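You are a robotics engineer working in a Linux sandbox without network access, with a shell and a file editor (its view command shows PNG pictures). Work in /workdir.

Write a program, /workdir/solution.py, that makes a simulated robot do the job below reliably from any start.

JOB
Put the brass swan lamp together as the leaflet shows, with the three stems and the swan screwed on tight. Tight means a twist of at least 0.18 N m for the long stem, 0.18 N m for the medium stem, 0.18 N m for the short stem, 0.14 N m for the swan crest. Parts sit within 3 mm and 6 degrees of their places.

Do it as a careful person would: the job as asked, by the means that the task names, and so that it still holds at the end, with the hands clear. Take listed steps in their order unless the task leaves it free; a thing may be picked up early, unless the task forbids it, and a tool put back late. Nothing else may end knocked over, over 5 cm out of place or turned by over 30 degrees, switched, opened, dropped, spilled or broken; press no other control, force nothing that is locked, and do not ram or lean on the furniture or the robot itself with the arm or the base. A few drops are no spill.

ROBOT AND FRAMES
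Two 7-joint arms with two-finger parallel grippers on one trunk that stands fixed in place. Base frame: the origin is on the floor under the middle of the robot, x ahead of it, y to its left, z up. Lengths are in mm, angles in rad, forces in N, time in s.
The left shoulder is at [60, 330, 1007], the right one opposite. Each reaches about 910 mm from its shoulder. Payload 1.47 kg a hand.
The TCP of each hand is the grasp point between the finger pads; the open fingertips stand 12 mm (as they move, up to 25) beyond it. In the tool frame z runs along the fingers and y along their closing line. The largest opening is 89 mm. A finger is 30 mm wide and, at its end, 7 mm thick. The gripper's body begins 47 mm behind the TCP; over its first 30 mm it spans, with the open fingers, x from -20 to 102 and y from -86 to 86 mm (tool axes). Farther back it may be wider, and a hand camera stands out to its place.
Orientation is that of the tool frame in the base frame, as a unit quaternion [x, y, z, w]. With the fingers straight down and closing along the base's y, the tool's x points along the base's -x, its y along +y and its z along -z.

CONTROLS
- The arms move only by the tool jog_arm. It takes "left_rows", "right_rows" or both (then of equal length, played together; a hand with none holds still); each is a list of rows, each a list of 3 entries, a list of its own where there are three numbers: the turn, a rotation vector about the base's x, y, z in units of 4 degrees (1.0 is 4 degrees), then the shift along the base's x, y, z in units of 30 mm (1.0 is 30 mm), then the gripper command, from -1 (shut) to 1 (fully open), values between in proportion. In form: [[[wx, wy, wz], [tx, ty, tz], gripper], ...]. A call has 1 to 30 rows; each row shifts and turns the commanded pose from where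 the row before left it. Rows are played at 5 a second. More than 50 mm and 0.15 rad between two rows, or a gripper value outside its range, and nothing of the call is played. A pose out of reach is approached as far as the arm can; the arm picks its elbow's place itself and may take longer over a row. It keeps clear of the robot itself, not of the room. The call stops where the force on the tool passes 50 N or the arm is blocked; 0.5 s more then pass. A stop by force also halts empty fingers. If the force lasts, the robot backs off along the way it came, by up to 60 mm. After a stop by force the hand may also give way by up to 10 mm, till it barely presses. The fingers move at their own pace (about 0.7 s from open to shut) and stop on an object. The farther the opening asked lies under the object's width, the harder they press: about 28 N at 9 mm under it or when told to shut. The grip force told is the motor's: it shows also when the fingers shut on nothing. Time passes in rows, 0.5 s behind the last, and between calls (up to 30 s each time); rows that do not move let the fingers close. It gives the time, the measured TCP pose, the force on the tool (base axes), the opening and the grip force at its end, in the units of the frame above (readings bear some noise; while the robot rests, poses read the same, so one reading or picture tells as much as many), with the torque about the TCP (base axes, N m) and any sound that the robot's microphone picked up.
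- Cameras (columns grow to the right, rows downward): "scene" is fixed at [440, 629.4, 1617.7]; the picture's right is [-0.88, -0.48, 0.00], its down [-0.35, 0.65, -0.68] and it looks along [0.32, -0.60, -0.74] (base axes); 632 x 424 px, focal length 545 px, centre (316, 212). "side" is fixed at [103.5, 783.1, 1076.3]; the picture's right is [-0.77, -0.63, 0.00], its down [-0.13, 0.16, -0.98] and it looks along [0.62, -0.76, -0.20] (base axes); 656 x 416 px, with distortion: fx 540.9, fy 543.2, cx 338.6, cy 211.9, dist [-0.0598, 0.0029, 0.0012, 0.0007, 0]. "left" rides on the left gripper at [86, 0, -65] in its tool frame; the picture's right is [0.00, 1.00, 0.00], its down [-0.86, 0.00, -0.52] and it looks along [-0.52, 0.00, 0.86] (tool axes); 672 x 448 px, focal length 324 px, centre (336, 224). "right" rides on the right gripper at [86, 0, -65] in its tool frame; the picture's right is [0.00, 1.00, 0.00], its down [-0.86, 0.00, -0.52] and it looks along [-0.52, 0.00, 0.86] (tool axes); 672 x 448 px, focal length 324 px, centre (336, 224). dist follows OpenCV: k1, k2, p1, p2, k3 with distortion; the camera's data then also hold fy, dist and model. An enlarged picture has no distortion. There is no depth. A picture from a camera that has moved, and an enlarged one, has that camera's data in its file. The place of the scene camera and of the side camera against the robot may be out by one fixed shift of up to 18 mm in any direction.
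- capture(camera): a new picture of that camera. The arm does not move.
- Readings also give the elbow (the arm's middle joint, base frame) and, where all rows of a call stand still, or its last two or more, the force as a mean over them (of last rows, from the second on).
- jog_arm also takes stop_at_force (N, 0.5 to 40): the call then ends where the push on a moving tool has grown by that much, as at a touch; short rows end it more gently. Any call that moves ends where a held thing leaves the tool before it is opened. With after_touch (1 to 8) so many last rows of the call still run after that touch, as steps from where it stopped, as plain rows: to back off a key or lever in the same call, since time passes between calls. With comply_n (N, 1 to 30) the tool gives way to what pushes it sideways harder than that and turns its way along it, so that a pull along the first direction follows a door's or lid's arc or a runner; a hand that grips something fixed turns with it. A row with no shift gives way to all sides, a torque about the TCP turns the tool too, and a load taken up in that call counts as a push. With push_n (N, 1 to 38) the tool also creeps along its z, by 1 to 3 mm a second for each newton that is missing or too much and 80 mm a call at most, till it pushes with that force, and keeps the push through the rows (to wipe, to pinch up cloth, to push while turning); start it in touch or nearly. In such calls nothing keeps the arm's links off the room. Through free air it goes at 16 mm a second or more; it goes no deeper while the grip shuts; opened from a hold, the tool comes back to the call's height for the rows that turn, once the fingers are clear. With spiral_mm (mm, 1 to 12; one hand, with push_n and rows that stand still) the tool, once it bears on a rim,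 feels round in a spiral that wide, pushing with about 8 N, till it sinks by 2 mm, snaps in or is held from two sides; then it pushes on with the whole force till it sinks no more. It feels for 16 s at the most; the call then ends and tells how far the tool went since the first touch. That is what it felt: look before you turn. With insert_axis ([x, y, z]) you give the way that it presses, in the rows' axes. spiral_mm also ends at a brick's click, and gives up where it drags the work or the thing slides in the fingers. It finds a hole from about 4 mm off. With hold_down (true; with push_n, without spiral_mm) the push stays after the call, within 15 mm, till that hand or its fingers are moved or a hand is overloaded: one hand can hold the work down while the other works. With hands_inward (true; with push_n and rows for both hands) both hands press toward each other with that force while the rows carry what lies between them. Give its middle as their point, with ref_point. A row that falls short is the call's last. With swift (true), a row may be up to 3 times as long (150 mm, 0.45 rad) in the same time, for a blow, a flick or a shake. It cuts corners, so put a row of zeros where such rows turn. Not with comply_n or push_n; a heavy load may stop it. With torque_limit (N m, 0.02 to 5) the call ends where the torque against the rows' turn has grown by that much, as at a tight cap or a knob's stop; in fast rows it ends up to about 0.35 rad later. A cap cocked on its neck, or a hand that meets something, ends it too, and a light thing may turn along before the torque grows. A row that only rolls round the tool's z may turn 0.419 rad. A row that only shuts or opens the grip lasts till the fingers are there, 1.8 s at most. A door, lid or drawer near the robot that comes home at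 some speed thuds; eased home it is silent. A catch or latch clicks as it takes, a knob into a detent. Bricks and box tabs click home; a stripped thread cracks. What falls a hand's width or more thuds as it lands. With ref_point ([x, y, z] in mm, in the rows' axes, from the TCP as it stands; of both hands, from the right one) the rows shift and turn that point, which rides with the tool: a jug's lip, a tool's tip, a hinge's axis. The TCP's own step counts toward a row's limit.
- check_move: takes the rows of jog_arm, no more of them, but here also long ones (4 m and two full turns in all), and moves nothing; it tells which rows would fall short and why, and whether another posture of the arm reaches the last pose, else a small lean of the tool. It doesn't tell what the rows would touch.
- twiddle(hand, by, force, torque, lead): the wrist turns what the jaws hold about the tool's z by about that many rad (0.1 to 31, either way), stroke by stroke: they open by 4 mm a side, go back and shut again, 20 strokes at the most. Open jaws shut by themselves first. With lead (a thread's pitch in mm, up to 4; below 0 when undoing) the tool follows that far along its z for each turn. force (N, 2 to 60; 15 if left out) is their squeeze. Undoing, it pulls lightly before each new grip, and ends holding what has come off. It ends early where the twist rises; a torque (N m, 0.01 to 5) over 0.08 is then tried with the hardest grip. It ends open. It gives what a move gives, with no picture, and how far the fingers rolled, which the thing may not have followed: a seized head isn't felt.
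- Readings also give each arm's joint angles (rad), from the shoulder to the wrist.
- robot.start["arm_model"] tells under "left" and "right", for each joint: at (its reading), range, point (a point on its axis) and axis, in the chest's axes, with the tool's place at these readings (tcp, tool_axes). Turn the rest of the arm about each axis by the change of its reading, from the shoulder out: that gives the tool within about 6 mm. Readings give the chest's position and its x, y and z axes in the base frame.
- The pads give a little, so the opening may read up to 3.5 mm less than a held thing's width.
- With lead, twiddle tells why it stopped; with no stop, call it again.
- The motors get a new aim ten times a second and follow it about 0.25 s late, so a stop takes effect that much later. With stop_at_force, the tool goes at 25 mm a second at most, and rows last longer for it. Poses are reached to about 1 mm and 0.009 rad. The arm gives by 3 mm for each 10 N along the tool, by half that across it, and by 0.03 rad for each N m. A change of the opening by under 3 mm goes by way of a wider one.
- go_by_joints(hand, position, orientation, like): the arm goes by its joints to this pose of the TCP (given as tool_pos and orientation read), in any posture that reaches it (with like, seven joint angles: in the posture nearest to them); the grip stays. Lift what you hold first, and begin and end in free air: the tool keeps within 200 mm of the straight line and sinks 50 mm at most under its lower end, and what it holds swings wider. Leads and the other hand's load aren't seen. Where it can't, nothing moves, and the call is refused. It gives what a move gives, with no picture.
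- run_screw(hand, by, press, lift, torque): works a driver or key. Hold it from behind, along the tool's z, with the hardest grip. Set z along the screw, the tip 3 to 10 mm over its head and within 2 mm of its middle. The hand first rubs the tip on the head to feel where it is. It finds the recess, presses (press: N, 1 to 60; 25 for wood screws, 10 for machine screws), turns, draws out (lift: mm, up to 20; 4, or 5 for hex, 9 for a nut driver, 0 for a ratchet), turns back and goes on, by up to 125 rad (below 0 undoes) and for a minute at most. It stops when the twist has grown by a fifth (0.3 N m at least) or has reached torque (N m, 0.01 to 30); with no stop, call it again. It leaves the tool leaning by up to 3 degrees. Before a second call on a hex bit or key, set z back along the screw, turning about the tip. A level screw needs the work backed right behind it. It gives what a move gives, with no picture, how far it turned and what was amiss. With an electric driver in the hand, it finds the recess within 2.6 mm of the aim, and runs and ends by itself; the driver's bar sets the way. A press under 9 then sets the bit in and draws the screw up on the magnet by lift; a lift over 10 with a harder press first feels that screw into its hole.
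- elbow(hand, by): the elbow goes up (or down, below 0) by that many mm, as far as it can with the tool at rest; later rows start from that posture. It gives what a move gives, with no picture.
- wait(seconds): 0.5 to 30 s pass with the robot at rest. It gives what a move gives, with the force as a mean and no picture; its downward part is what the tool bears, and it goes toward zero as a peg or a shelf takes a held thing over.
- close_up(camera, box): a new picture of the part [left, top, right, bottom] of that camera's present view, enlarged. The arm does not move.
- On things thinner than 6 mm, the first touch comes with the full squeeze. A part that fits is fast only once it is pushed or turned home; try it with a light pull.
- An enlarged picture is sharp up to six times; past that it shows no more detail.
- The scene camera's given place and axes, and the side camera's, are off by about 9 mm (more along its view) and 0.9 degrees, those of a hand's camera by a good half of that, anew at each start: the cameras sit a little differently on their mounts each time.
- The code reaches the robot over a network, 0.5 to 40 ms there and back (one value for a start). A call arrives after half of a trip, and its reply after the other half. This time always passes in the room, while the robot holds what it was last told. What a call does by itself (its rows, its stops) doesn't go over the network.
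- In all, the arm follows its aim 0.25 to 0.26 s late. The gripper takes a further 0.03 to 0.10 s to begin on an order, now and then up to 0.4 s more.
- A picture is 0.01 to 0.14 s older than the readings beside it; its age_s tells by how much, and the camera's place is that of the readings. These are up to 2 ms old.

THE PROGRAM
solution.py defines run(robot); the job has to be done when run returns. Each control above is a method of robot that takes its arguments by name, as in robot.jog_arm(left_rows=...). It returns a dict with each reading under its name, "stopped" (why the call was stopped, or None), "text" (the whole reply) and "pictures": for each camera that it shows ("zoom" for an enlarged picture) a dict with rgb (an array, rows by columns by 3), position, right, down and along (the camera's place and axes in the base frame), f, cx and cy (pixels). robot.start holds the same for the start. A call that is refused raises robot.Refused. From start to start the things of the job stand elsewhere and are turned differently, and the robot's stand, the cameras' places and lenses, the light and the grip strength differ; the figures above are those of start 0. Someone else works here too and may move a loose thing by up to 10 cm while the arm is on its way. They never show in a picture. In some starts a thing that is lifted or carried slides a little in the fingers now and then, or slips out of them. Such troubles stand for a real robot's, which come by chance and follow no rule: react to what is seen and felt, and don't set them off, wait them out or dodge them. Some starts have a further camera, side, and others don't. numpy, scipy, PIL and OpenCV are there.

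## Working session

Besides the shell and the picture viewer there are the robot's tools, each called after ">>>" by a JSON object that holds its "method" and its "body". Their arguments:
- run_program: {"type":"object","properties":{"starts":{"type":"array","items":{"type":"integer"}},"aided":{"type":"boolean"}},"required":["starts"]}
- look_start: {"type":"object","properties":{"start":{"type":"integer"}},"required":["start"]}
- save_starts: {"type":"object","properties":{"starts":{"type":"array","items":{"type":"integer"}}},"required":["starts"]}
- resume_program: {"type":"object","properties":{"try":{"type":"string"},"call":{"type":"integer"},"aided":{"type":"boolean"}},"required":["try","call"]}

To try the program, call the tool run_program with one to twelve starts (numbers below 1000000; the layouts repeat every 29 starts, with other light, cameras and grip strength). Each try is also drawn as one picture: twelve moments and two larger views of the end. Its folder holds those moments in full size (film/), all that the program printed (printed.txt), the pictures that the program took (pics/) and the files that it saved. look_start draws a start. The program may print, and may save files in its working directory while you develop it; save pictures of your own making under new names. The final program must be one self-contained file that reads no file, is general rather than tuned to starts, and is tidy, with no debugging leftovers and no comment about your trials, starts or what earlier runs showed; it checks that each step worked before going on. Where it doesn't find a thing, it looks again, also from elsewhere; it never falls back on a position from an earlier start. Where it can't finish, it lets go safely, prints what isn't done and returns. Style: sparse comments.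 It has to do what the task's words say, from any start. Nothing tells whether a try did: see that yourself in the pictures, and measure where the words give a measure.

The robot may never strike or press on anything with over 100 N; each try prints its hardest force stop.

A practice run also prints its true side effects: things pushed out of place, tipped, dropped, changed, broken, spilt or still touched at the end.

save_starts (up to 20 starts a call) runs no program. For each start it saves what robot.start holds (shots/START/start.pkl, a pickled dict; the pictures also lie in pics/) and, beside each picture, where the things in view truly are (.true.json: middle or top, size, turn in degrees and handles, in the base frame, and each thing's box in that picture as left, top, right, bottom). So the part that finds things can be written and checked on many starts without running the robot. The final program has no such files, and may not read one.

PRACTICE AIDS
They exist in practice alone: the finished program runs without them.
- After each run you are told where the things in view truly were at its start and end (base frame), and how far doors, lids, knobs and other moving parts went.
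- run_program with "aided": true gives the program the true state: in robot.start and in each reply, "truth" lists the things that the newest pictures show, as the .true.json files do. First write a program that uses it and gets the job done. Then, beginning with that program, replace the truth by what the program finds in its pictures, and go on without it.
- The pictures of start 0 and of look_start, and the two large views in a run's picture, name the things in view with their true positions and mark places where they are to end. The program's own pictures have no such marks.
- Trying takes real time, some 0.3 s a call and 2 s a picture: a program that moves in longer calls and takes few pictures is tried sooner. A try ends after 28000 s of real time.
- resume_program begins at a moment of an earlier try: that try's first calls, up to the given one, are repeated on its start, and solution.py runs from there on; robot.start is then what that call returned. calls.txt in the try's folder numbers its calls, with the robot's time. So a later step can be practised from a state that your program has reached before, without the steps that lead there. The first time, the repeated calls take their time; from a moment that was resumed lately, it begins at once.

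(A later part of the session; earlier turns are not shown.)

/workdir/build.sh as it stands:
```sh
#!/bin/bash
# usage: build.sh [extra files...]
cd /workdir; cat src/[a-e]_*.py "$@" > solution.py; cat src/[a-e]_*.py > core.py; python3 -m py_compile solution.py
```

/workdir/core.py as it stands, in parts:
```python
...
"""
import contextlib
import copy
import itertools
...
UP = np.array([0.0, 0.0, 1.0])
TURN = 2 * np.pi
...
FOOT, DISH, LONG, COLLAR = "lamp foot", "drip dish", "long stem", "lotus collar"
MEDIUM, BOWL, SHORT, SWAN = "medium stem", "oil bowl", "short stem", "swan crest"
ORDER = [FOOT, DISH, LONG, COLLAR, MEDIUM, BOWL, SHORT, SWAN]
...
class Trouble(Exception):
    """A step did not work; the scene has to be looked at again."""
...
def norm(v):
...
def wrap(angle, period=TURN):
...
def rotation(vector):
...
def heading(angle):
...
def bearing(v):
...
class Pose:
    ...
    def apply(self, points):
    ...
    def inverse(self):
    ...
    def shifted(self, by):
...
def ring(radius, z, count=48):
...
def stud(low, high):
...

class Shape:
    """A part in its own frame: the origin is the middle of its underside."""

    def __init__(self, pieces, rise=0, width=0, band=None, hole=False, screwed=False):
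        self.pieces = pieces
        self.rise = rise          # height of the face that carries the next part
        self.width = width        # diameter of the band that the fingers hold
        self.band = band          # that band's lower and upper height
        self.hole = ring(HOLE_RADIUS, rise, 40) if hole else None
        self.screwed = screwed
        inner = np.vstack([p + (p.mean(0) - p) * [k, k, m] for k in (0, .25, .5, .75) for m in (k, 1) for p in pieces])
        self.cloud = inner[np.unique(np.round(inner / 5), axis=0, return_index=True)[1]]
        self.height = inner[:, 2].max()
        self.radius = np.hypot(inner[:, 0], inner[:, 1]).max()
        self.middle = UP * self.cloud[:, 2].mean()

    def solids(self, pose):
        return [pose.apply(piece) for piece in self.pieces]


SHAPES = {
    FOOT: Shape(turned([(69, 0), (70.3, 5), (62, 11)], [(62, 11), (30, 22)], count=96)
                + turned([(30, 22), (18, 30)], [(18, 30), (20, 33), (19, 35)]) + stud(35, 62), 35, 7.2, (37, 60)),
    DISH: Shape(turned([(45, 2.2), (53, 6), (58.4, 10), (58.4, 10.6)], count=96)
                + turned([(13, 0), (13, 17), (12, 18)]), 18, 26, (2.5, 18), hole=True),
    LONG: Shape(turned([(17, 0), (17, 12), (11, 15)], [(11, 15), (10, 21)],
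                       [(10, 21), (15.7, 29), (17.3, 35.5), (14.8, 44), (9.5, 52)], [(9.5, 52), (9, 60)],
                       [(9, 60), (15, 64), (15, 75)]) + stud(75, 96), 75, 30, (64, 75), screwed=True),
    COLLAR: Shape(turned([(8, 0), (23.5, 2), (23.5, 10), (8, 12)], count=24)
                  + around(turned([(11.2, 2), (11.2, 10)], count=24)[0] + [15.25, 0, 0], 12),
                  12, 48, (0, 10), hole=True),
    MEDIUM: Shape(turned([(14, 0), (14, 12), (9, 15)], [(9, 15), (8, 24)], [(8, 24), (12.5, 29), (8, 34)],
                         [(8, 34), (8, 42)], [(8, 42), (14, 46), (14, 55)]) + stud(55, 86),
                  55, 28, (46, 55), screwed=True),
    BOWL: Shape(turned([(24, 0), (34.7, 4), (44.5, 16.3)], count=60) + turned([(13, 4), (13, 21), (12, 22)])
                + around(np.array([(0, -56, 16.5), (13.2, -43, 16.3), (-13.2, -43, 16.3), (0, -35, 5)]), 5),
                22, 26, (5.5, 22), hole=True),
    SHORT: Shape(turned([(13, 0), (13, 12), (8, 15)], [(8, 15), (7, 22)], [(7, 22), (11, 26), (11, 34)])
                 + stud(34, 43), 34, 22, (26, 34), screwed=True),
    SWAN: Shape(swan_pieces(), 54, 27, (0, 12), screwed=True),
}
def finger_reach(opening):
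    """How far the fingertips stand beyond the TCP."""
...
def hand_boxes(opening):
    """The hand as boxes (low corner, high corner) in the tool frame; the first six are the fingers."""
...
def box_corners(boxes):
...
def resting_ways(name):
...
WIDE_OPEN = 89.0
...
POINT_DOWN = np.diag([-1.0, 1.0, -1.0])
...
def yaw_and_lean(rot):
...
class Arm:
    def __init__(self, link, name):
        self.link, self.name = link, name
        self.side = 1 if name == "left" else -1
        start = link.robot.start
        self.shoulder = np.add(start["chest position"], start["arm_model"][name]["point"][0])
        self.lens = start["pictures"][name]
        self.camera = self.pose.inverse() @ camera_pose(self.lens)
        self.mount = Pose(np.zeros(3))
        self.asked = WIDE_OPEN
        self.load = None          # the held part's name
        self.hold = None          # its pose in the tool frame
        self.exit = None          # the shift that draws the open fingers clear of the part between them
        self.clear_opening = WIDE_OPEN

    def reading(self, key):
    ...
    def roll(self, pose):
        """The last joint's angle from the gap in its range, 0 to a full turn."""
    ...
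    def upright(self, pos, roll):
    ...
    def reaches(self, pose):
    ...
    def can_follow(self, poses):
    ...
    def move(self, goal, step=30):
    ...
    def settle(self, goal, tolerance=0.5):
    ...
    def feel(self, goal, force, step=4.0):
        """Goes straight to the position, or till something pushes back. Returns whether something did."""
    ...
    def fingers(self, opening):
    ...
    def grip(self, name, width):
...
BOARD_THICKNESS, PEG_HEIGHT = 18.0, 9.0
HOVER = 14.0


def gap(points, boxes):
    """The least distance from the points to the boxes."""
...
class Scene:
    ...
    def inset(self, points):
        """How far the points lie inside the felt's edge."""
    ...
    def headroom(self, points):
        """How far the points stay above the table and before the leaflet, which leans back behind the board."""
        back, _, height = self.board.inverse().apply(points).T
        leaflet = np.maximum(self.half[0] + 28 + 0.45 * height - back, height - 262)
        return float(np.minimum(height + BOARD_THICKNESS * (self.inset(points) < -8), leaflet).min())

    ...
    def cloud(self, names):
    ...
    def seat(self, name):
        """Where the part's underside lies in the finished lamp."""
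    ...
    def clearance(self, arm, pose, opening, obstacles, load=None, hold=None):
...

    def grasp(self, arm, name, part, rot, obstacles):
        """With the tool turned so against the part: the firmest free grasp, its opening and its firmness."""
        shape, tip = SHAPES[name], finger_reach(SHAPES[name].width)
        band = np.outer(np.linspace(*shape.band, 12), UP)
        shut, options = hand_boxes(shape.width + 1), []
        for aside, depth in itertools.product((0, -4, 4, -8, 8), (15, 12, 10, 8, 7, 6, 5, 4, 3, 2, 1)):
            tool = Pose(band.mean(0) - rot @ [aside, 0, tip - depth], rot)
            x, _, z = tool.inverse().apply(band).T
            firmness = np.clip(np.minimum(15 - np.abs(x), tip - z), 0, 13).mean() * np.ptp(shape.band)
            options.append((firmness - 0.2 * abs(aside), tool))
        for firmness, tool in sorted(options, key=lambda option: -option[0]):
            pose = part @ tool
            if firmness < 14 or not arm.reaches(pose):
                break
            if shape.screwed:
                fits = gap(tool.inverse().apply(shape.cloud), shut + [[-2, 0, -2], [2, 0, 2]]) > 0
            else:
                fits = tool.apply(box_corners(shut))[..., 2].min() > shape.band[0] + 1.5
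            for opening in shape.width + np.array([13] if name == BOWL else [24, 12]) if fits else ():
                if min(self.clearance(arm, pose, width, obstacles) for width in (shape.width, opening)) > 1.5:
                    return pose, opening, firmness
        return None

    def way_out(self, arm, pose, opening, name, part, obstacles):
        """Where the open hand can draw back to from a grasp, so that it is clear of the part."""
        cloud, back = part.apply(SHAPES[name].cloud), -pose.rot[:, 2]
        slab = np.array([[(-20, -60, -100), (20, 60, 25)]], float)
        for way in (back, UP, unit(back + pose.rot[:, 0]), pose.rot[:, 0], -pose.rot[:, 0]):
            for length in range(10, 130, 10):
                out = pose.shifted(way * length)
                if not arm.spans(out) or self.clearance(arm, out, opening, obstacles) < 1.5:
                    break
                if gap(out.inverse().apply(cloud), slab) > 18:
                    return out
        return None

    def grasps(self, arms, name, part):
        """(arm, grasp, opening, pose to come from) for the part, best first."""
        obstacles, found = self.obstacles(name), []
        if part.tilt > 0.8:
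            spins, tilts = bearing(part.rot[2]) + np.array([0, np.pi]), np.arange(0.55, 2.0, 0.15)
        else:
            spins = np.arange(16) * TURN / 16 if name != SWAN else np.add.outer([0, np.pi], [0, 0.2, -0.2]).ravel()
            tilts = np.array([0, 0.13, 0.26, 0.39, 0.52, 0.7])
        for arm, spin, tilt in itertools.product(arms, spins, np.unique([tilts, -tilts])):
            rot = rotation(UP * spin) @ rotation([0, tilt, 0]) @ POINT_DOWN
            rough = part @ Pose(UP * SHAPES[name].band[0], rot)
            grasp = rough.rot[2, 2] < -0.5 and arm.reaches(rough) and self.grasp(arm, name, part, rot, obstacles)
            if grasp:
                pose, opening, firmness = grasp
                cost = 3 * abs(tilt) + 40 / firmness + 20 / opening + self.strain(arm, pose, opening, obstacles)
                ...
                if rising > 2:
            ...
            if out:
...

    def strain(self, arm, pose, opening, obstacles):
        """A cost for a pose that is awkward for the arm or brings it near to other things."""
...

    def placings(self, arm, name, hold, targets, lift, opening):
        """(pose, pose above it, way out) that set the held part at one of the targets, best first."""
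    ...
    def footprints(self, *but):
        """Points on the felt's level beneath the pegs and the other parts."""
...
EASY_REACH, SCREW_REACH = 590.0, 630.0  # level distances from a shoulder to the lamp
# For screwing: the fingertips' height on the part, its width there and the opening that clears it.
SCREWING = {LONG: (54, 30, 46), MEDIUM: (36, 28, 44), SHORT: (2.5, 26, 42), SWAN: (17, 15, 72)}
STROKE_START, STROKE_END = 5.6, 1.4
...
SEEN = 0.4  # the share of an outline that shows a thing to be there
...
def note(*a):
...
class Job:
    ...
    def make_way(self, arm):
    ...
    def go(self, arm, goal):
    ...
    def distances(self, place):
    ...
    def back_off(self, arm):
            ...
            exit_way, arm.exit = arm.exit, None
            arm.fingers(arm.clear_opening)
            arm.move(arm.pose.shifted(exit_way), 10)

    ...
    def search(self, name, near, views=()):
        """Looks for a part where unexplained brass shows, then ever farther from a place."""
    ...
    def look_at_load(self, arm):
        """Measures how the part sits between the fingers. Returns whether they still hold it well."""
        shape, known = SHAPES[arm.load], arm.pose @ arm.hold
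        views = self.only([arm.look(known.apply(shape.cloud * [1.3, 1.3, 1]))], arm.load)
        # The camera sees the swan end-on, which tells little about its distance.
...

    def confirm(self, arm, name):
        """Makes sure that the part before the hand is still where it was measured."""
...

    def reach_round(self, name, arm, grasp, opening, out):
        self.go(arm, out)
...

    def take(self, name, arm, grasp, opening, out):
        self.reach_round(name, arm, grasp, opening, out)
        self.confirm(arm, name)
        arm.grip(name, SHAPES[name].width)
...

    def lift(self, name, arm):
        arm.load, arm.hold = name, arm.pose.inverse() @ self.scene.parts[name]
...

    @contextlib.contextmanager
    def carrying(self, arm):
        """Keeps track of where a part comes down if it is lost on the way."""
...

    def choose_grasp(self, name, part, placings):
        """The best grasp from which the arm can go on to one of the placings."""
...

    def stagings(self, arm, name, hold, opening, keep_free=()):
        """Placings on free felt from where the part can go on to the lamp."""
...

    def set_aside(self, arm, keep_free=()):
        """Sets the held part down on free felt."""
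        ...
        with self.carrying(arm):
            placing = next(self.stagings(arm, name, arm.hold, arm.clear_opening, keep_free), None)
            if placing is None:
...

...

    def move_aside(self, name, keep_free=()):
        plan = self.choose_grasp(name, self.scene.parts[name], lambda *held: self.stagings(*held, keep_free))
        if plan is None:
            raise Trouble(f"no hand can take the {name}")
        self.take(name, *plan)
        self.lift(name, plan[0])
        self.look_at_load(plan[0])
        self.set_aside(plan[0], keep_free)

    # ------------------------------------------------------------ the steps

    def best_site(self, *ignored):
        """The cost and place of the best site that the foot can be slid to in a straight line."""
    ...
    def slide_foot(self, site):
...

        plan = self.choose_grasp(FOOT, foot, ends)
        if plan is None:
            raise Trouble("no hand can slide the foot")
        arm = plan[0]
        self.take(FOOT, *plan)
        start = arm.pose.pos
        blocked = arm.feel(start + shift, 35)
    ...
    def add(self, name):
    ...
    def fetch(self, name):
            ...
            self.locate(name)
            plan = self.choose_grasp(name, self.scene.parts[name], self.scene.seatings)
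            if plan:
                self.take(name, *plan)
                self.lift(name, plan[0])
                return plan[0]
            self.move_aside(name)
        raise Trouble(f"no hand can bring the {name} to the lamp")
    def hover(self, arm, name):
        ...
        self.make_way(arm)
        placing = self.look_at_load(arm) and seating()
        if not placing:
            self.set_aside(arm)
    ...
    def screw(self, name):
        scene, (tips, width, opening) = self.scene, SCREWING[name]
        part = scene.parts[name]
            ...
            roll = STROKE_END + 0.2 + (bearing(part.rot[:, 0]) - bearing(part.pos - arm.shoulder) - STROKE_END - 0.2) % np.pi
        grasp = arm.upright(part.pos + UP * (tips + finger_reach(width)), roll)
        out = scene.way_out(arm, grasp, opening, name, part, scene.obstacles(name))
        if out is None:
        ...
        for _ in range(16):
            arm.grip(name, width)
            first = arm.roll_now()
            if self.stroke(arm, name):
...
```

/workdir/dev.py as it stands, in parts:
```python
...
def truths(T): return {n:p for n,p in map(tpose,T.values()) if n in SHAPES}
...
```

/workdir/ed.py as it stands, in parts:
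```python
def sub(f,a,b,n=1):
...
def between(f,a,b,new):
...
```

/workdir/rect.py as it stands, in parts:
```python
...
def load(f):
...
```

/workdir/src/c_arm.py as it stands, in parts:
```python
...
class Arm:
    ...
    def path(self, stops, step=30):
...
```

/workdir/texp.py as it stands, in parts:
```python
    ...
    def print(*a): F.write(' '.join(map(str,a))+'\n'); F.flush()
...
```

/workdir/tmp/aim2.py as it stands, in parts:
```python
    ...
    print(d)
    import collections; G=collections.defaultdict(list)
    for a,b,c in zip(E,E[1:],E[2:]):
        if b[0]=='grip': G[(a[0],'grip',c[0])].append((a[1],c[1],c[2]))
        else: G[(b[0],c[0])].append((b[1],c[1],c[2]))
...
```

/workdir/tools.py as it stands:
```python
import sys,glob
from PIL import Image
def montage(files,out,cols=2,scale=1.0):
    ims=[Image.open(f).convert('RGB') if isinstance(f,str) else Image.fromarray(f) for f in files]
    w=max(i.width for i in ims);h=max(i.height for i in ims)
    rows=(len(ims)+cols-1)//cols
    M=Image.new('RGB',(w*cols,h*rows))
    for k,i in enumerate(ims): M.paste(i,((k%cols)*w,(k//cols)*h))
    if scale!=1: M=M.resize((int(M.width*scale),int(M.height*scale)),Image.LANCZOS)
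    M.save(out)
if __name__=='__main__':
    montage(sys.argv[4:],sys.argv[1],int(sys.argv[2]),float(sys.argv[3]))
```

View /workdir/tmp/o.png

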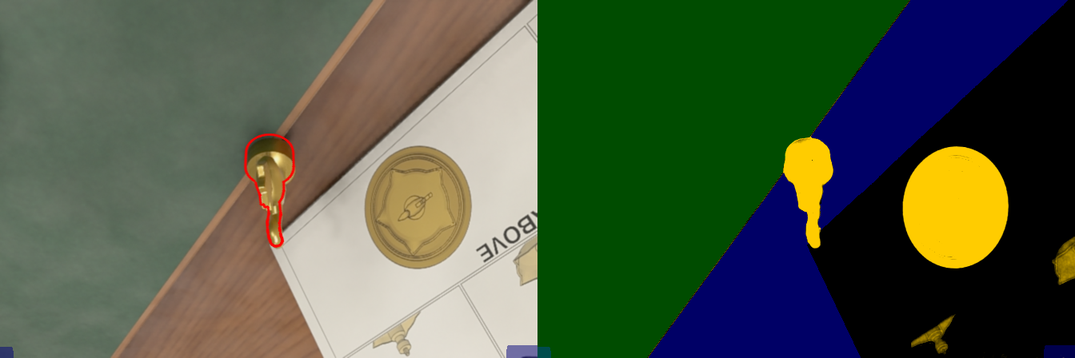

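```bash
cd /workdir && cat tmp/cov.py | head -50; cat py; nproc; cat ed.py; grep -n "\.width\|\.band" src/*.py | cut -c1-170
```

```text
from dev import *
st=pickle.load(open('shots/0/start.pkl','rb'))
class R: start=st; Refused=Exception
link=Link(R); arms=[Arm(link,h) for h in HANDS]
print({k:v for k,v in st['arm_model']['left'].items()})
LAY=pickle.load(open('tmp/layouts.pkl','rb'))
pts=np.array([p.pos for T in LAY.values() for n,p in truths(T).items()]); print(pts.min(0),pts.max(0))
SURVEY=[((500,40,1050),60,(0.15,0.1)),((560,-40,1050),90,(0,0)),((560,130,1050),90,(0,0)),((570,260,960),90,(0.4,-0.2)),((620,200,1050),180,(0,0)),((540,100,960),-90,(0,0.4)),((570,210,1050),-90,(0,0)),((560,400,1050),-90,(0,0))]
X,Y=np.meshgrid(np.arange(300,901,50),np.arange(-600,601,50),indexing='ij'); C=np.zeros(X.shape,int)
for a in arms:
    for p,y,l in SURVEY:
        P=Pose([p[0],a.side*p[1],p[2]],tool_axes(np.radians(y)*a.side,(l[0],l[1]*a.side))); print(a.reaches(P),round(norm(a.wrist(P)-a.shoulder)),round(a.roll(P),2),end=' | ')
        c=a.view_from(P); pic=dict(a.lens,position=c.pose.pos,right=c.pose.rot[:,0],down=c.pose.rot[:,1],along=c.pose.rot[:,2])
        v=View(pic,a.name,a.mount,P.apply(box_corners(hand_boxes(4)[:6])))
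        for i in np.ndindex(X.shape):
            C[i]+=sample(v.open,v.project(np.vstack([ring(25,758,8),ring(20,840,8)])+[X[i],Y[i],0])).min()>.9
print(); print(C[::-1,::-1])
#!/bin/bash
cd /workdir; OMP_NUM_THREADS=1 OPENBLAS_NUM_THREADS=1 PYTHONPATH=$PYTHONPATH:/workdir exec python3 "$@"
2
def sub(f,a,b,n=1):
    f='/workdir/src/'+{'a':'a_models','b':'b_vision','c':'c_arm','d':'d_plan','e':'e_job'}[f]+'.py'
    s=open(f).read(); assert s.count(a)>=1,(f,a)
    assert n==0 or s.count(a)==1,('many',a)
    open(f,'w').write(s.replace(a,b))
def between(f,a,b,new):
    f='/workdir/src/'+{'a':'a_models','b':'b_vision','c':'c_arm','d':'d_plan','e':'e_job'}[f]+'.py'
    s=open(f).read(); i=s.index(a); j=s.index(b,i); open(f,'w').write(s[:i]+new+s[j:])
src/a_models.py:140:        self.width = width        # diameter of the band that the fingers hold
src/a_models.py:141:        self.band = band          # that band's lower and upper height
src/d_plan.py:144:        shape, tip = SHAPES[name], finger_reach(SHAPES[name].width)
src/d_plan.py:145:        band = np.outer(np.linspace(*shape.band, 12), UP)
src/d_plan.py:146:        shut, options = hand_boxes(shape.width + 1), []
src/d_plan.py:150:            firmness = np.clip(np.minimum(15 - np.abs(x), tip - z), 0, 13).mean() * np.ptp(shape.band)
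src/d_plan.py:159:                fits = tool.apply(box_corners(shut))[..., 2].min() > shape.band[0] + 1.5
src/d_plan.py:160:            for opening in shape.width + np.array([13] if name == BOWL else [24, 12]) if fits else ():
src/d_plan.py:161:                if min(self.clearance(arm, pose, width, obstacles) for width in (shape.width, opening)) > 1.5:
src/d_plan.py:188:            rough = part @ Pose(UP * SHAPES[name].band[0], rot)
src/e_job.py:249:            arm.hold = hold.shifted([0, -hold.apply(UP * np.mean(shape.band))[1], 0])
src/e_job.py:250:        return support > SEEN and abs(arm.opening - shape.width) < 4.5
src/e_job.py:286:        arm.grip(name, SHAPES[name].width)
```

```bash
cd /workdir && for r in 21 22 23; do echo == $r; grep -E "collar|gripped" runs/022_start$r/notes.txt | grep -B4 -E "TROUBLE" | cut -c1-170 | grep -v confirm; done; for r in 7 12 28 11 18; do grep -A3 "grasp lotus" runs/022_start$r/notes.txt | grep -v confirm | cut -c1-150; done
```

```text
== 21
[232] gripped 49.80 (-1.20, 0.50, -0.20) [-0.13  0.78  0.88]
[235] inhand lotus collar <[585.48 447.32 782.91] tilt 0.9 yaw 30> 0.99 [-1.59 -0.7   1.  ] [ 0.69 -0.75  0.63] 49.80 ERR [ 0.55 -0.74 -0.09] tilt 0 yaw -90.0
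[238] TROUBLE the lotus collar slipped out of the fingers
--
[261] gripped 49.80 (-0.20, -0.40, -0.20) [ 0.48  0.39 -0.43]
[264] inhand lotus collar <[586.25 445.55 781.88] tilt 0.8 yaw 27> 0.98 [-0.91 -0.09  1.23] [ 0.31 -0.74  0.41] 49.80 ERR [ 0.33 -0.49 -0.12] tilt 0 yaw -93.0
[267] TROUBLE the lotus collar slipped out of the fingers
== 22
[258] grasp lotus collar left (2.74, [-0. -0.]) 2.99 [ 0.    0.   25.11] 72 place (2.49, [ 0. -0.]) 3.18
[267] gripped 48.40 (1.10, 0.00, 0.10) [ 0.19  0.54 -0.1 ]
[269] TROUBLE the lotus collar slipped out of the fingers
== 23
[279] gripped 49.60 (-0.50, 0.20, -0.80) [-1.1  -0.17 -0.17]
[282] inhand lotus collar <[558.1  266.75 781.55] tilt 0.6 yaw -1> 1.00 [-0.21  0.19  0.09] [-0.42 -0.48 -0.13] 49.60 ERR [-0.85 -0.2   0.55] tilt 0 yaw -91.0
[285] TROUBLE the lotus collar slipped out of the fingers
[260] grasp lotus collar left (-3.09, [-0. -0.]) 3.33 [ 0.    0.   25.11] 72 place (2.36, [-0. -0.]) 3.03
[270] gripped 49.90 (-0.50, 0.00, 0.20) [-0.96  1.93 -1.73]
[252] grasp lotus collar left (3.12, [ 0. -0.]) 3.32 [-0.    0.   25.11] 72 place (2.62, [0. 0.]) 3.27
[262] gripped 49.90 (-0.30, -0.20, -0.30) [-1.03 -0.25 -1.25]
[248] grasp lotus collar left (-3.13, [ 0. -0.]) 3.14 [ 0.    0.   25.11] 72 place (2.62, [ 0. -0.]) 3.09
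[257] gripped 50.00 (0.70, 0.40, 0.00) [0.38 0.23 0.8 ]
[251] grasp lotus collar left (-3.10, [ 0. -0.]) 3.04 [ 0.    0.   25.11] 72 place (2.88, [-0.  0.]) 3.21
[260] gripped 49.50 (0.00, 0.00, 0.40) [-0.39 -0.32 -0.8 ]
[245] grasp lotus collar left (2.85, [ 0. -0.]) 2.95 [ 0.    0.   25.11] 72 place (2.62, [-0. -0.]) 3.23
[254] gripped 48.10 (0.10, -0.50, 0.20) [0.74 0.61 0.88]
```

```bash
cd /workdir && cat > tmp/t.py <<'E'
from dev import *
for d,cs in (('022_start21',(232,233,237,238,261,266,267)),('022_start22',(267,268,269)),('022_start23',(279,284,285)),('022_start7',(270,))):
    st,L=pickle.load(open(f'runs/{d}/log.pkl','rb'))
    for c in cs:
        cc,k,r=L[c-1]; rows=k.get('left_rows') or []
        print(d[-2:],c,cc,len(rows),r.get('time'),r.get('left_tool_pos'),r.get('left_opening'),r.get('left_finger_force'),(r.get('stopped') or '')[:110])
E
./py tmp/t.py; for r in 21 22 23; do grep -E "inhand" runs/022_start$r/notes.txt | sed -E 's/<[^>]*>//; s/ERR.*//; s/ +/ /g' | awk '{printf "%s | ", $0} END{print ""}' | sed 's/inhand //g'; done
```

```text
21 232 jog_arm 1 355.2 [585.4, 447.6, 785.0] 49.8 27.6 
21 233 jog_arm 4 356.6 [585.8, 447.4, 810.0] 49.8 27.4 
21 237 check_move 16 None None None None 
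21 238 jog_arm 30 360.3 [586.2, 446.8, 936.7] 0.0 22.7 stopped in row 8 (left hand): the held thing left the tool; the commanded pose is now the measured one
21 261 jog_arm 1 389.6 [586.1, 445.9, 783.7] 49.8 28.0 
21 266 check_move 16 None None None None 
21 267 jog_arm 30 396.6 [570.0, 327.7, 997.9] 0.1 22.3 stopped in row 18 (left hand): the held thing left the tool; the commanded pose is now the measured one
22 267 jog_arm 1 429.1 [596.2, 190.2, 784.7] 48.4 27.6 
22 268 jog_arm 4 430.6 [596.2, 189.9, 810.0] 41.4 2.3 
22 269 wait 0 431.6 [596.1, 189.7, 809.8] 0.0 21.6 
23 279 jog_arm 1 400.1 [556.0, 268.1, 783.8] 49.6 27.8 
23 284 check_move 26 None None None None 
23 285 jog_arm 26 404.9 [558.1, 266.6, 912.4] 0.1 18.4 stopped in row 7 (left hand): the held thing left the tool; the commanded pose is now the measured one
t7 270 jog_arm 1 433.7 [538.9, 267.6, 782.6] 49.9 27.9 
[94] drip dish 0.95 [0.28 0.17 0.05] [0.21 0.07 1. ] 24.20  | [99] drip dish 0.99 [-0.2 0.47 0.86] [-0.38 -0.46 -1.29] 24.20  | [140] long stem 0.89 [ 0.11 -0.46 0.21] [ 0.16 -0.23 0.14] 29.50  | [145] long stem 0.89 [0.92 0.56 2.13] [-0.01 0.76 0.5 ] 29.50  | [235] lotus collar 0.99 [-1.59 -0.7 1. ] [ 0.69 -0.75 0.63] 49.80  | [264] lotus collar 0.98 [-0.91 -0.09 1.23] [ 0.31 -0.74 0.41] 49.80  | [299] lotus collar 0.96 [-0.8 -0.03 0.68] [-0.01 -0.44 0.32] 49.90  | [304] lotus collar 0.99 [0.05 0.49 0.52] [-0.11 0.45 -0.08] 49.90  | [345] medium stem 0.92 [0.16 0.04 0.34] [-0.31 -0.11 -0.81] 27.40  | [350] medium stem 0.99 [ 0.23 0.61 -0.03] [-0.05 0.26 -0.06] 27.40  | [456] oil bowl 0.99 [-0.52 -0.65 -0.09] [ 0.29 -0.21 -0.21] 25.30  | [461] oil bowl 0.99 [-0.1 0.3 0.31] [-0.02 -0.18 -0.11] 25.30  | [507] short stem 0.99 [0.05 0.41 0.44] [ 0.32 0.61 -0.53] 21.60  | [512] short stem 0.97 [ 0.39 0.46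 -0.48] [ 0.06 0.32 -0.03] 21.60  | [619] swan crest 0.96 [ 0.01 0.34 -0.28] [-0.04 0.2 0.95] 26.80  | [625] swan crest 0.92 [0.18 0.39 0.17] [-0.05 0.54 0.45] 26.80  | 
[119] drip dish 0.99 [0.02 0.16 0.57] [0.03 0.05 0.31] 24.10  | [124] drip dish 0.98 [-0.31 -0.95 0.23] [ 0.09 -0.13 0.12] 24.10  | [170] long stem 0.81 [-3.34 0.87 1.47] [-0.09 -0.65 -1.29] 29.30  | [175] long stem 1.00 [ 2.29 -0.41 2.74] [-0.02 2.15 -0.79] 29.30  | [293] lotus collar 0.99 [ 0.16 -1.37 0.83] [-0.15 -0.12 3.38] 47.60  | [298] lotus collar 0.99 [-0.87 -0.75 0.48] [-0.15 0.4 0.53] 47.60  | [342] medium stem 0.90 [ 0.03 -0.12 0.93] [ 0.17 -0.19 0.17] 27.50  | [347] medium stem 0.86 [-0.33 -0.64 0.03] [ 0.25 0.65 -1.29] 27.50  | [437] oil bowl 1.00 [-0.31 -0.41 0.4 ] [ 0.18 -0.16 -0.03] 24.90  | [442] oil bowl 0.99 [-0.26 -0.46 0.33] [0.22 0.08 0.45] 24.90  | [484] short stem 0.98 [-0.42 0.43 0.29] [-0.05 -0.09 0.44] 21.50  | [489] short stem 0.96 [ 0.58 -0.73 -0.26] [ 0.12 0.55 -0.6 ] 21.50  | [582] swan crest 0.99 [ 0.07 -0.5 -0.61] [0.17 0.19 0.18] 26.70  | [588] swan crest 0.91 [ 0.24 -0.35 0.26] [0.18 0.42 0.17] 26.70  | 
[145] drip dish 0.95 [-0.02 0.76 0.11] [-0.05 -0.07 -0.08] 26.00  | [150] drip dish 0.97 [0.02 0.07 0.49] [0.08 0.08 1.35] 26.00  | [189] long stem 0.94 [-0.43 -0.39 0.18] [0.5 0. 0.62] 29.40  | [194] long stem 0.91 [0.52 0.1 0.19] [-0.21 0.29 0.44] 29.40  | [282] lotus collar 1.00 [-0.21 0.19 0.09] [-0.42 -0.48 -0.13] 49.60  | [310] lotus collar 1.00 [-0.32 -0.63 0.43] [-0.17 -0.45 -0.06] 50.00  | [315] lotus collar 1.00 [0.09 0.07 0.16] [-0.02 0.4 -0.09] 50.00  | [361] medium stem 0.76 [-0.71 0.31 1.53] [-0.14 0.27 -0.22] 27.50  | [366] medium stem 1.00 [ 0.72 0.01 -0.69] [ 0.02 0.05 -0.14] 27.50  | [468] oil bowl 0.99 [-0.4 -0.06 0.71] [-0.05 -0.18 0.07] 25.50  | [473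] oil bowl 0.99 [ 0.14 -0.41 -0.1 ] [-0.03 0.09 0.06] 25.50  | [521] short stem 0.99 [-0.59 -0.25 0.39] [-1.93 0.58 1.38] 21.90  | [526] short stem 0.97 [ 0.12 0.05 -0.38] [-0.2 0.21 -0.32] 21.90  | [642] swan crest 0.90 [ 0.2 0.4 -0.67] [-0.57 0.14 0.48] 26.70  | [648] swan crest 0.91 [ 0.31 -0.67 1.63] [ 0.55 0.65 -4.49] 26.70  | 
```

```bash
cd /workdir && cat > tmp/t.py <<'E'
from dev import *
import glob,os
for d in sorted(glob.glob('runs/01[6-9]_*')+glob.glob('runs/02*')):
    if not os.path.exists(d+'/log.pkl'): continue
    N=open(d+'/notes.txt').read().split('\n')
    st,L=pickle.load(open(d+'/log.pkl','rb')); out=[]; cur=None
    for l in N:
        if '] grasp ' in l: cur=l.split('grasp ')[1].split()[1]; h=l.split('grasp ')[1].split()[2]
        if '] gripped' in l and cur=='collar':
            c=int(l[1:l.index(']')]); r=L[c-1][2]; out.append(f"{r[h+'_tool_pos'][2]-758-22.9:.1f}({r[h+'_finger_force']})")
        if 'slipped' in l: out.append('SLIP-'+l.split('the ')[1].split()[0])
        if '] touch' in l and any(n in l for n in (DISH,COLLAR,BOWL)): out.append('t'+re.search(r'> \[([^\]]*)\]',l)[1].split()[-1])
        if '] board' in l: out.append('L'+l.split(']')[1].split()[-1])
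    print(d[5:],' '.join(out))
E
./py tmp/t.py
```

```text
Traceback (most recent call last):
  File "/workdir/tmp/t.py", line 12, in <module>
    if '] touch' in l and any(n in l for n in (DISH,COLLAR,BOWL)): out.append('t'+re.search(r'> \[([^\]]*)\]',l)[1].split()[-1])
                                                                                  ~~~~~~~~~~~~~~~~~~~~~~~~~~~~~~^^^
TypeError: 'NoneType' object is not subscriptable
```

```bash
cd /workdir && sed -i "s#glob.glob('runs/01\[6-9\]_\*')#glob.glob('runs/019_*')#; s#if '\] touch' in l and any#if '] touch' in l and '> [' in l and any#" tmp/t.py && ./py tmp/t.py
```

```text
019_start14 L758.24 2.1(27.7)
019_start22 L760.79
019_start8 L758.25 SLIP-drip 1.2(27.5)
019_start9 L758.16 2.5(28.3)
022_start11 L759.03 t24.64 2.4(27.3) t18.88 t29.8
022_start12 L758.67 t24.1 1.6(28.0) t18.36 t28.61
022_start18 L758.83 t-1.23 3.9(27.7) t-1.77 t7.23
022_start21 L759.01 t-1.08 4.1(27.6) SLIP-lotus 2.8(28.0) SLIP-lotus 3.2(28.1) t-1.24 t28.55
022_start22 L759.75 t-0.85 3.8(27.6) SLIP-lotus 4.3(27.9) t-1.32 t29.19
022_start23 L758.86 t-0.46 2.9(27.8) SLIP-lotus 3.3(28.4) t-0.47 t-0.9
022_start28 L759.02 t0.07 4.0(27.5) t-0.39 t-0.36
022_start7 L759.26 t24.64 1.7(27.9) t-0.78 t3.36
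```

```bash
cd /workdir && cp -r src tmp/src_022 && cat > tmp/e.py <<'E'
from ed import *
sub('a','import contextlib\n','import collections\nimport contextlib\n')
between('a','class Shape:','        self.hole = ring','''# A stretch of a part that the fingers can hold: its width and its lower and upper height.
Band = collections.namedtuple("Band", "width low high")


class Shape:
    """A part in its own frame: the origin is the middle of its underside."""

    def __init__(self, pieces, rise=0, bands=(), hole=False, screwed=False):
        self.pieces = pieces
        self.rise = rise  # height of the face that carries the next part
        self.bands = [Band(*band) for band in bands]  # all but the first serve only to move the part aside
''')
sub('a','35, 7.2, (37, 60)),','35, [(7.2, 37, 60)]),')
sub('a','18, 26, (2.5, 18), hole','18, [(26, 2.5, 18)], hole')
sub('a',' + stud(75, 96), 75, 30, (64, 75), screwed',' + stud(75, 96),\n                75, [(30, 64, 75), (34, 32, 39), (34, 0, 12)], screwed')
sub('a','12, 48, (0, 10), hole','12, [(48, 0, 10)], hole')
sub('a','55, 28, (46, 55), screwed','55, [(28, 46, 55), (28, 0, 12)], screwed')
sub('a','22, 26, (5.5, 22), hole','22, [(26, 5.5, 22)], hole')
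sub('a','34, 22, (26, 34), screwed','34, [(22, 26, 34), (26, 0, 12)], screwed')
sub('a','54, 27, (0, 12), screwed','54, [(27, 0, 12), (15, 19, 27)], screwed')
sub('d','HOVER = 14.0\n','''FELT_GIVE = 1.0
HOVER = 14.0

# The tool's pose, the band that it holds, the opening that it comes with and the pose that it comes from.
Grasp = collections.namedtuple("Grasp", "arm pose band opening out")
''')
sub('d','np.minimum(height + BOARD_THICKNESS','np.minimum(height + FELT_GIVE + BOARD_THICKNESS')
between('d','    def grasp(self','    def way_out','''    def firmest(self, arm, name, band, rot, obstacles):
        """With the tool turned so against the part: the firmest free pose, its opening and its firmness."""
        shape, part, tip = SHAPES[name], self.parts[name], finger_reach(band.width)
        line = np.outer(np.linspace(band.low, band.high, 12), UP)
        shut, options = hand_boxes(band.width + 1), []
        for aside, depth in itertools.product((0, -4, 4, -8, 8), (15, 12, 10, 8, 7, 6, 5, 4, 3, 2, 1)):
            tool = Pose(line.mean(0) - rot @ [aside, 0, tip - depth], rot)
            x, _, z = tool.inverse().apply(line).T
            firmness = np.clip(np.minimum(15 - np.abs(x), tip - z), 0, 13).mean() * (band.high - band.low)
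            options.append((firmness - 0.2 * abs(aside), tool))
        for firmness, tool in sorted(options, key=lambda option: -option[0]):
            pose = part @ tool
            if firmness < 14 or not arm.reaches(pose):
                continue
            if shape.screwed:
                fits = gap(tool.inverse().apply(shape.cloud), shut + [[-2, 0, -2], [2, 0, 2]]) > 0
            else:
                fits = tool.apply(box_corners(shut))[..., 2].min() > band.low + 1.5
            for opening in band.width + np.array([13] if name == BOWL else [24, 12]) if fits else ():
                if all(self.clearance(arm, pose, width, obstacles) > 1.5 for width in (band.width, opening)):
                    return pose, opening, firmness
        return None

''')
between('d','    def grasps(self','    def strain','''    def grasps(self, arms, name, band):
        """Grasps on this band of the part, best first."""
        part, obstacles, found = self.parts[name], self.obstacles(name), []
        spins, tilts = np.arange(16) * TURN / 16, np.array([0, 0.13, 0.26, 0.39, 0.52, 0.7, 0.85])
        if part.tilt > 0.8:
            spins, tilts = bearing(part.rot[2]) + np.array([0, np.pi]), np.arange(0.55, 2.5, 0.15)
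        elif name == SWAN:
            spins = np.add.outer([0, np.pi], [0, 0.2, -0.2, 0.4, -0.4]).ravel()
        for arm, spin, tilt in itertools.product(arms, spins, np.unique([tilts, -tilts])):
            rot = rotation(UP * spin) @ rotation([0, tilt, 0]) @ POINT_DOWN
            rough = part @ Pose(UP * band.low - rot[:, 2] * finger_reach(band.width), rot)
            best = rough.rot[2, 2] < -0.5 and arm.reaches(rough) and self.firmest(arm, name, band, rot, obstacles)
            if best:
                pose, opening, firmness = best
                cost = 3 * abs(tilt) + 40 / firmness + 20 / opening + self.strain(arm, pose, opening, obstacles)
                rising = min(self.clearance(arm, pose.shifted(UP * h), opening, obstacles) for h in (20, 40, 70))
                cost += max(0, 1 - rising / 12) + (2 * abs(np.sin(spin)) if name == SWAN else 0)
                if rising > 2:
                    found.append((cost, arm, pose, opening))
        for _, arm, pose, opening in sorted(found, key=lambda entry: entry[0]):
            out = self.way_out(arm, pose, opening, name, part, obstacles)
            if out:
                yield Grasp(arm, pose, band, opening, out)

''')
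sub('c','''        self.exit = None          # the shift that draws the open fingers clear of the part between them
        self.clear_opening = WIDE_OPEN
''','''        self.grasp = None         # how the fingers last went round a part
        self.exit = None          # the shift that draws the open fingers clear of the part between them
''')
sub('e','arm.clear_opening','arm.grasp.opening',0)
sub('e','''            arm.hold = hold.shifted([0, -hold.apply(UP * np.mean(shape.band))[1], 0])
        return support > SEEN and abs(arm.opening - shape.width) < 4.5''','''            arm.hold = hold.shifted([0, -hold.apply(UP * (band.low + band.high) / 2)[1], 0])
        return support > SEEN and abs(arm.opening - band.width) < 4.5''')
sub('e','''        shape, known = SHAPES[arm.load], arm.pose @ arm.hold
''','''        shape, band, known = SHAPES[arm.load], arm.grasp.band, arm.pose @ arm.hold
''')
between('e','    def reach_round','    def lift','''    def reach_round(self, name, grasp):
        arm = grasp.arm
        self.go(arm, grasp.out)
        arm.fingers(grasp.opening)
        arm.settle(grasp.out, 1.0)
        self.confirm(arm, name)
        arm.grasp, arm.exit = grasp, grasp.out.pos - grasp.pose.pos
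        if arm.feel(grasp.pose.pos, 4) and norm(arm.pose.pos - grasp.pose.pos) > 3:
            raise Trouble(f"the fingers met something on their way to the {name}")

    def take(self, name, grasp):
        self.reach_round(name, grasp)
        self.confirm(grasp.arm, name)
        grasp.arm.grip(name, grasp.band.width)
        note("gripped", grasp.arm.opening, grasp.arm.reading("wrist_force"), grasp.arm.pose.pos - grasp.pose.pos)
        return grasp.arm

''')
between('e','    def lift','    @contextlib','''    def pick_up(self, name, grasp):
        arm = self.take(name, grasp)
        arm.load, arm.hold = name, arm.pose.inverse() @ self.scene.parts[name]
        with self.carrying(arm):
            arm.move(arm.pose.shifted(UP * 25), 8)
        return arm

''')
between('e','    def choose_grasp','    def stagings','''    def choose_grasp(self, name, bands, placings):
        """The best grasp from which the arm can go on to one of the placings."""
        part = self.scene.parts[name]
        for band in bands:
            for grasp in itertools.islice(self.scene.grasps(self.arms, name, band), 60):
                arm, hold = grasp.arm, grasp.pose.inverse() @ part
                for pose, above, _ in itertools.islice(placings(arm, name, hold, grasp.opening), 2):
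                    self.make_way(arm)
                    if arm.can_follow(arm.path([grasp.out, grasp.pose, grasp.pose.shifted(UP * 25), above, pose])):
                        note("grasp", name, arm.name, yaw_and_lean(grasp.pose.rot), arm.roll(grasp.pose), hold.pos, grasp.opening, "place", yaw_and_lean(pose.rot), arm.roll(pose))
                        return grasp
                    note("cannot follow", name, arm.name, yaw_and_lean(grasp.pose.rot), arm.roll(grasp.pose), arm.roll(pose))
        return None

''')
between('e','    def move_aside','    # ------------------------------------------------------------ the steps','''    def move_aside(self, name, keep_free=()):
        grasp = self.choose_grasp(name, SHAPES[name].bands, lambda *held: self.stagings(*held, keep_free))
        if grasp is None:
            raise Trouble(f"no hand can take the {name}")
        self.set_aside(self.pick_up(name, grasp), keep_free)

''')
sub('e','''            placing = next(self.stagings(''','''            self.look_at_load(arm)
            placing = next(self.stagings(''')
sub('e','''        plan = self.choose_grasp(FOOT, foot, ends)
        if plan is None:
            raise Trouble("no hand can slide the foot")
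        arm = plan[0]
        self.take(FOOT, *plan)
''','''        grasp = self.choose_grasp(FOOT, SHAPES[FOOT].bands, ends)
        if grasp is None:
            raise Trouble("no hand can slide the foot")
        arm = self.take(FOOT, grasp)
''')
sub('e','''            plan = self.choose_grasp(name, self.scene.parts[name], self.scene.seatings)
            if plan:
                self.take(name, *plan)
                self.lift(name, plan[0])
                return plan[0]
''','''            grasp = self.choose_grasp(name, SHAPES[name].bands[:1], self.scene.seatings)
            if grasp:
                return self.pick_up(name, grasp)
''')
sub('e','''# For screwing: the fingertips' height on the part, its width there and the opening that clears it.
SCREWING = {LONG: (54, 30, 46), MEDIUM: (36, 28, 44), SHORT: (2.5, 26, 42), SWAN: (17, 15, 72)}''','''# For screwing: the stretch that lies between the fingers and the opening that clears it.
SCREWING = {LONG: (Band(30, 54, 75), 46), MEDIUM: (Band(28, 36, 55), 44), SHORT: (Band(26, 2.5, 12), 42),
            SWAN: (Band(15, 17, 33), 72)}''')
sub('e','scene, (tips, width, opening) = self.scene','scene, (band, opening) = self.scene')
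sub('e','''        grasp = arm.upright(part.pos + UP * (tips + finger_reach(width)), roll)
        out = scene.way_out(arm, grasp, opening,''','''        pose = arm.upright(part.pos + UP * (band.low + finger_reach(band.width)), roll)
        out = scene.way_out(arm, pose, opening,''')
sub('e','''        self.reach_round(name, arm, grasp, opening, out)
        arm.settle(grasp, 0.4)''','''        self.reach_round(name, Grasp(arm, pose, band, opening, out))
        arm.settle(pose, 0.4)''')
sub('e','arm.grip(name, width)\n            first','arm.grip(name, band.width)\n            first')
E
./py tmp/e.py && ./build.sh t_log.py && cat > tmp/plan.py <<'E'
"""offline planning check: every layout, optionally with random displaced parts"""
from dev import *
import core
st=pickle.load(open('shots/0/start.pkl','rb'))
class R: start=st; Refused=Exception
LAY=pickle.load(open('tmp/layouts.pkl','rb'))
core.Arm.can_follow=lambda s,p: True
core.Job.make_way=lambda s,a: None
def setup(k):
    T=LAY[k]; job=Job(R); sc=job.scene; sc.parts=truths(T)
    b=[t for n,t in T.items() if 'board' in n]
    if b: sc.board=Pose([*b[0]['centre'][:2],758],rotation(UP*wrap(np.radians(b[0]['yaw']),np.pi/2)))
    else:
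        r=setup(18).scene; d=sc.parts[DISH].pos-sc.parts[BOWL].pos; d0=r.parts[DISH].pos-r.parts[BOWL].pos
        Q=rotation(UP*(bearing(d)-bearing(d0))); sc.board=Pose(sc.parts[DISH].pos+Q@(r.board.pos-r.parts[DISH].pos),Q@r.board.rot)
    sc.half=np.array([152.,422.]); sc.pegs=[sc.parts[n].pos for n in (DISH,COLLAR,BOWL)]
    corners = np.array([(1, 1), (1, -1), (-1, -1), (-1, 1), (1, 1)]) * (sc.half + 5)
    rim = np.vstack([np.linspace(a, b, 110) for a, b in zip(corners, corners[1:])])
    sc.fixed = np.vstack([sc.board.apply(np.c_[rim, np.full(len(rim), -2.0)])]+ [ring(3, PEG_HEIGHT, 4) + peg for peg in sc.pegs])
    return job
def lay(name,xy,yaw,lying):
    sh=SHAPES[name]; rot=rotation(UP*yaw)
    if lying: rot=rot@resting_ways(name)[-1-int(yaw*1000)%2]
    o=np.r_[xy,758]-rot@sh.middle*[1,1,0]-UP*(sh.cloud@rot[2]).min()
    return Pose(o,rot)
def how(job,n):
    g=job.choose_grasp(n,SHAPES[n].bands[:1],job.scene.seatings)
    if g: return 'd',g
    g=job.choose_grasp(n,SHAPES[n].bands,job.stagings)
    return (f's{SHAPES[n].bands.index(g.band)}',g) if g else ('NONE',None)
if __name__=='__main__':
  for k in range(int(sys.argv[1]),29,2):
    job=setup(k); sc=job.scene; t=time.time()
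    for _ in range(3):
        c,site=job.best_site(); sc.parts[FOOT]=Pose(site)
    s=f'{k} site {site[:2].round()} cost {c:.0f} '
    for n in ORDER[1:]:
        h,g=how(job,n); s+=f" {n.split()[0]}:{h}"+(f"/{norm(yaw_and_lean(g.pose.rot)[1]):.1f}" if g else '')
        sc.parts[n]=Pose(sc.seat(n)); sc.built.append(n)
    print(s.replace('/0.0',''),f'{time.time()-t:.0f}s',flush=True)
E
(./py tmp/plan.py 0 > tmp/p0.txt 2>&1 & ./py tmp/plan.py 1 > tmp/p1.txt 2>&1; wait); cat tmp/p0.txt tmp/p1.txt | sort -n
```

```text
0 site [559. -68.] cost 4  drip:d/0.1 long:d lotus:d medium:d oil:d short:d/0.1 swan:d 15s
1 site [402. 132.] cost 0  drip:d long:d lotus:d medium:d oil:d short:d swan:d 25s
2 site [ 450. -202.] cost 15  drip:d long:d lotus:d medium:d oil:d short:d swan:d 26s
3 site [494.  32.] cost 0  drip:d long:d lotus:d medium:d oil:d short:d/0.1 swan:d 34s
4 site [565.  33.] cost 0  drip:d long:d lotus:d medium:d oil:d short:d swan:d 28s
5 site [544.  68.] cost 0  drip:d long:d lotus:d medium:d oil:d short:d swan:d 42s
6 site [ 584. -121.] cost 44  drip:d long:d lotus:d medium:d oil:d short:d/0.4 swan:d 68s
7 site [550. -60.] cost 0  drip:d long:d lotus:d medium:d oil:d short:d swan:d 23s
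8 site [546. 106.] cost 22  drip:d long:d/0.4 lotus:d medium:d oil:d/0.1 short:d swan:d/0.1 18s
9 site [547.  76.] cost 12  drip:d long:d lotus:d medium:d oil:d short:d swan:d 32s
10 site [ 496. -112.] cost 0  drip:d long:d lotus:d medium:d oil:d short:d/0.1 swan:d 16s
11 site [515. 213.] cost 39  drip:d long:d lotus:d medium:d/0.3 oil:d/0.1 short:d/0.3 swan:d 22s
12 site [590. -73.] cost 31  drip:d long:d lotus:d medium:d/0.1 oil:d short:d/0.4 swan:d 74s
13 site [571.  79.] cost 18  drip:d long:d lotus:d medium:d oil:d short:d/0.1 swan:d 27s
14 site [491. 113.] cost 0  drip:d long:d lotus:d medium:d oil:d short:d swan:s1 64s
15 site [596. -12.] cost 36  drip:d/0.1 long:d lotus:d medium:d oil:d short:d swan:d 20s
16 site [445. 113.] cost 0  drip:d long:d lotus:d medium:d oil:d short:d swan:d 27s
17 site [ 511. -151.] cost 15  drip:d long:d lotus:d medium:d oil:d short:d swan:d 19s
18 site [565. -25.] cost 0  drip:d long:d lotus:d medium:d/0.3 oil:d short:d swan:d/0.7 14s
19 site [578.  73.] cost 14  drip:d long:d lotus:d medium:d oil:d/0.1 short:d/0.1 swan:d 38s
20 site [564.  44.] cost 0  drip:d long:d lotus:d medium:d oil:d short:d swan:d 27s
21 site [540.  98.] cost 7  drip:d long:d lotus:d medium:d/0.3 oil:d/0.1 short:d swan:d/0.1 23s
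22 site [566. -96.] cost 21  drip:d long:d/0.4 lotus:d medium:d oil:d short:d/0.3 swan:d 48s
23 site [554.  10.] cost 0  drip:d long:d lotus:d medium:d/0.4 oil:d short:d swan:d 31s
24 site [586.  73.] cost 19  drip:d long:d lotus:d medium:d oil:d/0.1 short:d swan:s1/0.4 39s
25 site [568. -31.] cost 11  drip:d long:d lotus:d medium:d oil:d short:d swan:d 22s
26 site [570.  40.] cost 0  drip:d long:d lotus:d medium:d oil:d short:d swan:d 24s
27 site [494.   9.] cost 0  drip:d long:d lotus:d medium:d/0.3 oil:d short:d swan:d 34s
28 site [519.  98.] cost 6  drip:d long:d lotus:d medium:d oil:d short:d/0.3 swan:d 63s
```

```bash
cd /workdir && cat > tmp/plan2.py <<'E'
from tmp.plan import *
rng=np.random.default_rng(int(sys.argv[1])); t0=time.time(); cnt={}
while time.time()-t0<480:
    k=int(rng.integers(29)); job=setup(k); sc=job.scene
    for _ in range(2): sc.parts[FOOT]=Pose(job.best_site()[1])
    n=str(rng.choice(ORDER[1:]+[SWAN]*3+[SHORT]))
    for m in ORDER[1:ORDER.index(n)]: sc.parts[m]=Pose(sc.seat(m)); sc.built.append(m)
    lying=SHAPES[n].screwed and rng.random()<0.5
    taken=sc.footprints(n)
    while True:
        xy=sc.board.apply([*(rng.uniform(-1,1,2)*sc.half),0])[:2]
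        if rng.random()<0.3: xy=sc.parts[FOOT].pos[:2]+heading(rng.uniform(0,7))[:2]*rng.uniform(85,160)
        p=lay(n,xy,rng.uniform(0,TURN),lying); c=p.apply(SHAPES[n].cloud)[::5,:2]
        if sc.inset(np.r_[xy,758])>0 and np.linalg.norm(c[:,None]-taken[None,:,:2],axis=2).min()>3: break
    sc.parts[n]=p; h,g=how(job,n); cnt[h]=cnt.get(h,0)+1
    if h=='NONE': print(k,n,'lying' if lying else 'up',xy.round(),'from lamp',(xy-sc.parts[FOOT].pos[:2]).round(),'reach',np.round(job.distances(np.r_[xy,0])),'dir',round(np.degrees(bearing(p.rot[:,2 if lying else 0]))),flush=True)
print(cnt)
E
(./py tmp/plan2.py 0 > tmp/p0.txt 2>&1 & ./py tmp/plan2.py 1 > tmp/p1.txt 2>&1; wait); cat tmp/p0.txt tmp/p1.txt
```

```text
7 swan crest lying [754. 414.] from lamp [204. 474.] reach [ 699. 1017.] dir -144
17 swan crest lying [ 583. -235.] from lamp [ 72. -84.] reach [770. 532.] dir 23
3 swan crest up [559. -41.] from lamp [ 65. -73.] reach [622. 577.] dir -152
{'d': 88, 'NONE': 3, 's1': 1}
15 medium stem lying [ 832. -314.] from lamp [ 236. -302.] reach [1006.  773.] dir -105
13 swan crest lying [561. -37.] from lamp [ -10. -116.] reach [621. 580.] dir -8
17 swan crest lying [ 599. -204.] from lamp [ 88. -53.] reach [759. 554.] dir -90
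19 swan crest up [642.  15.] from lamp [ 64. -58.] reach [662. 676.] dir 26
{'d': 106, 's1': 1, 's0': 1, 'NONE': 4}
```

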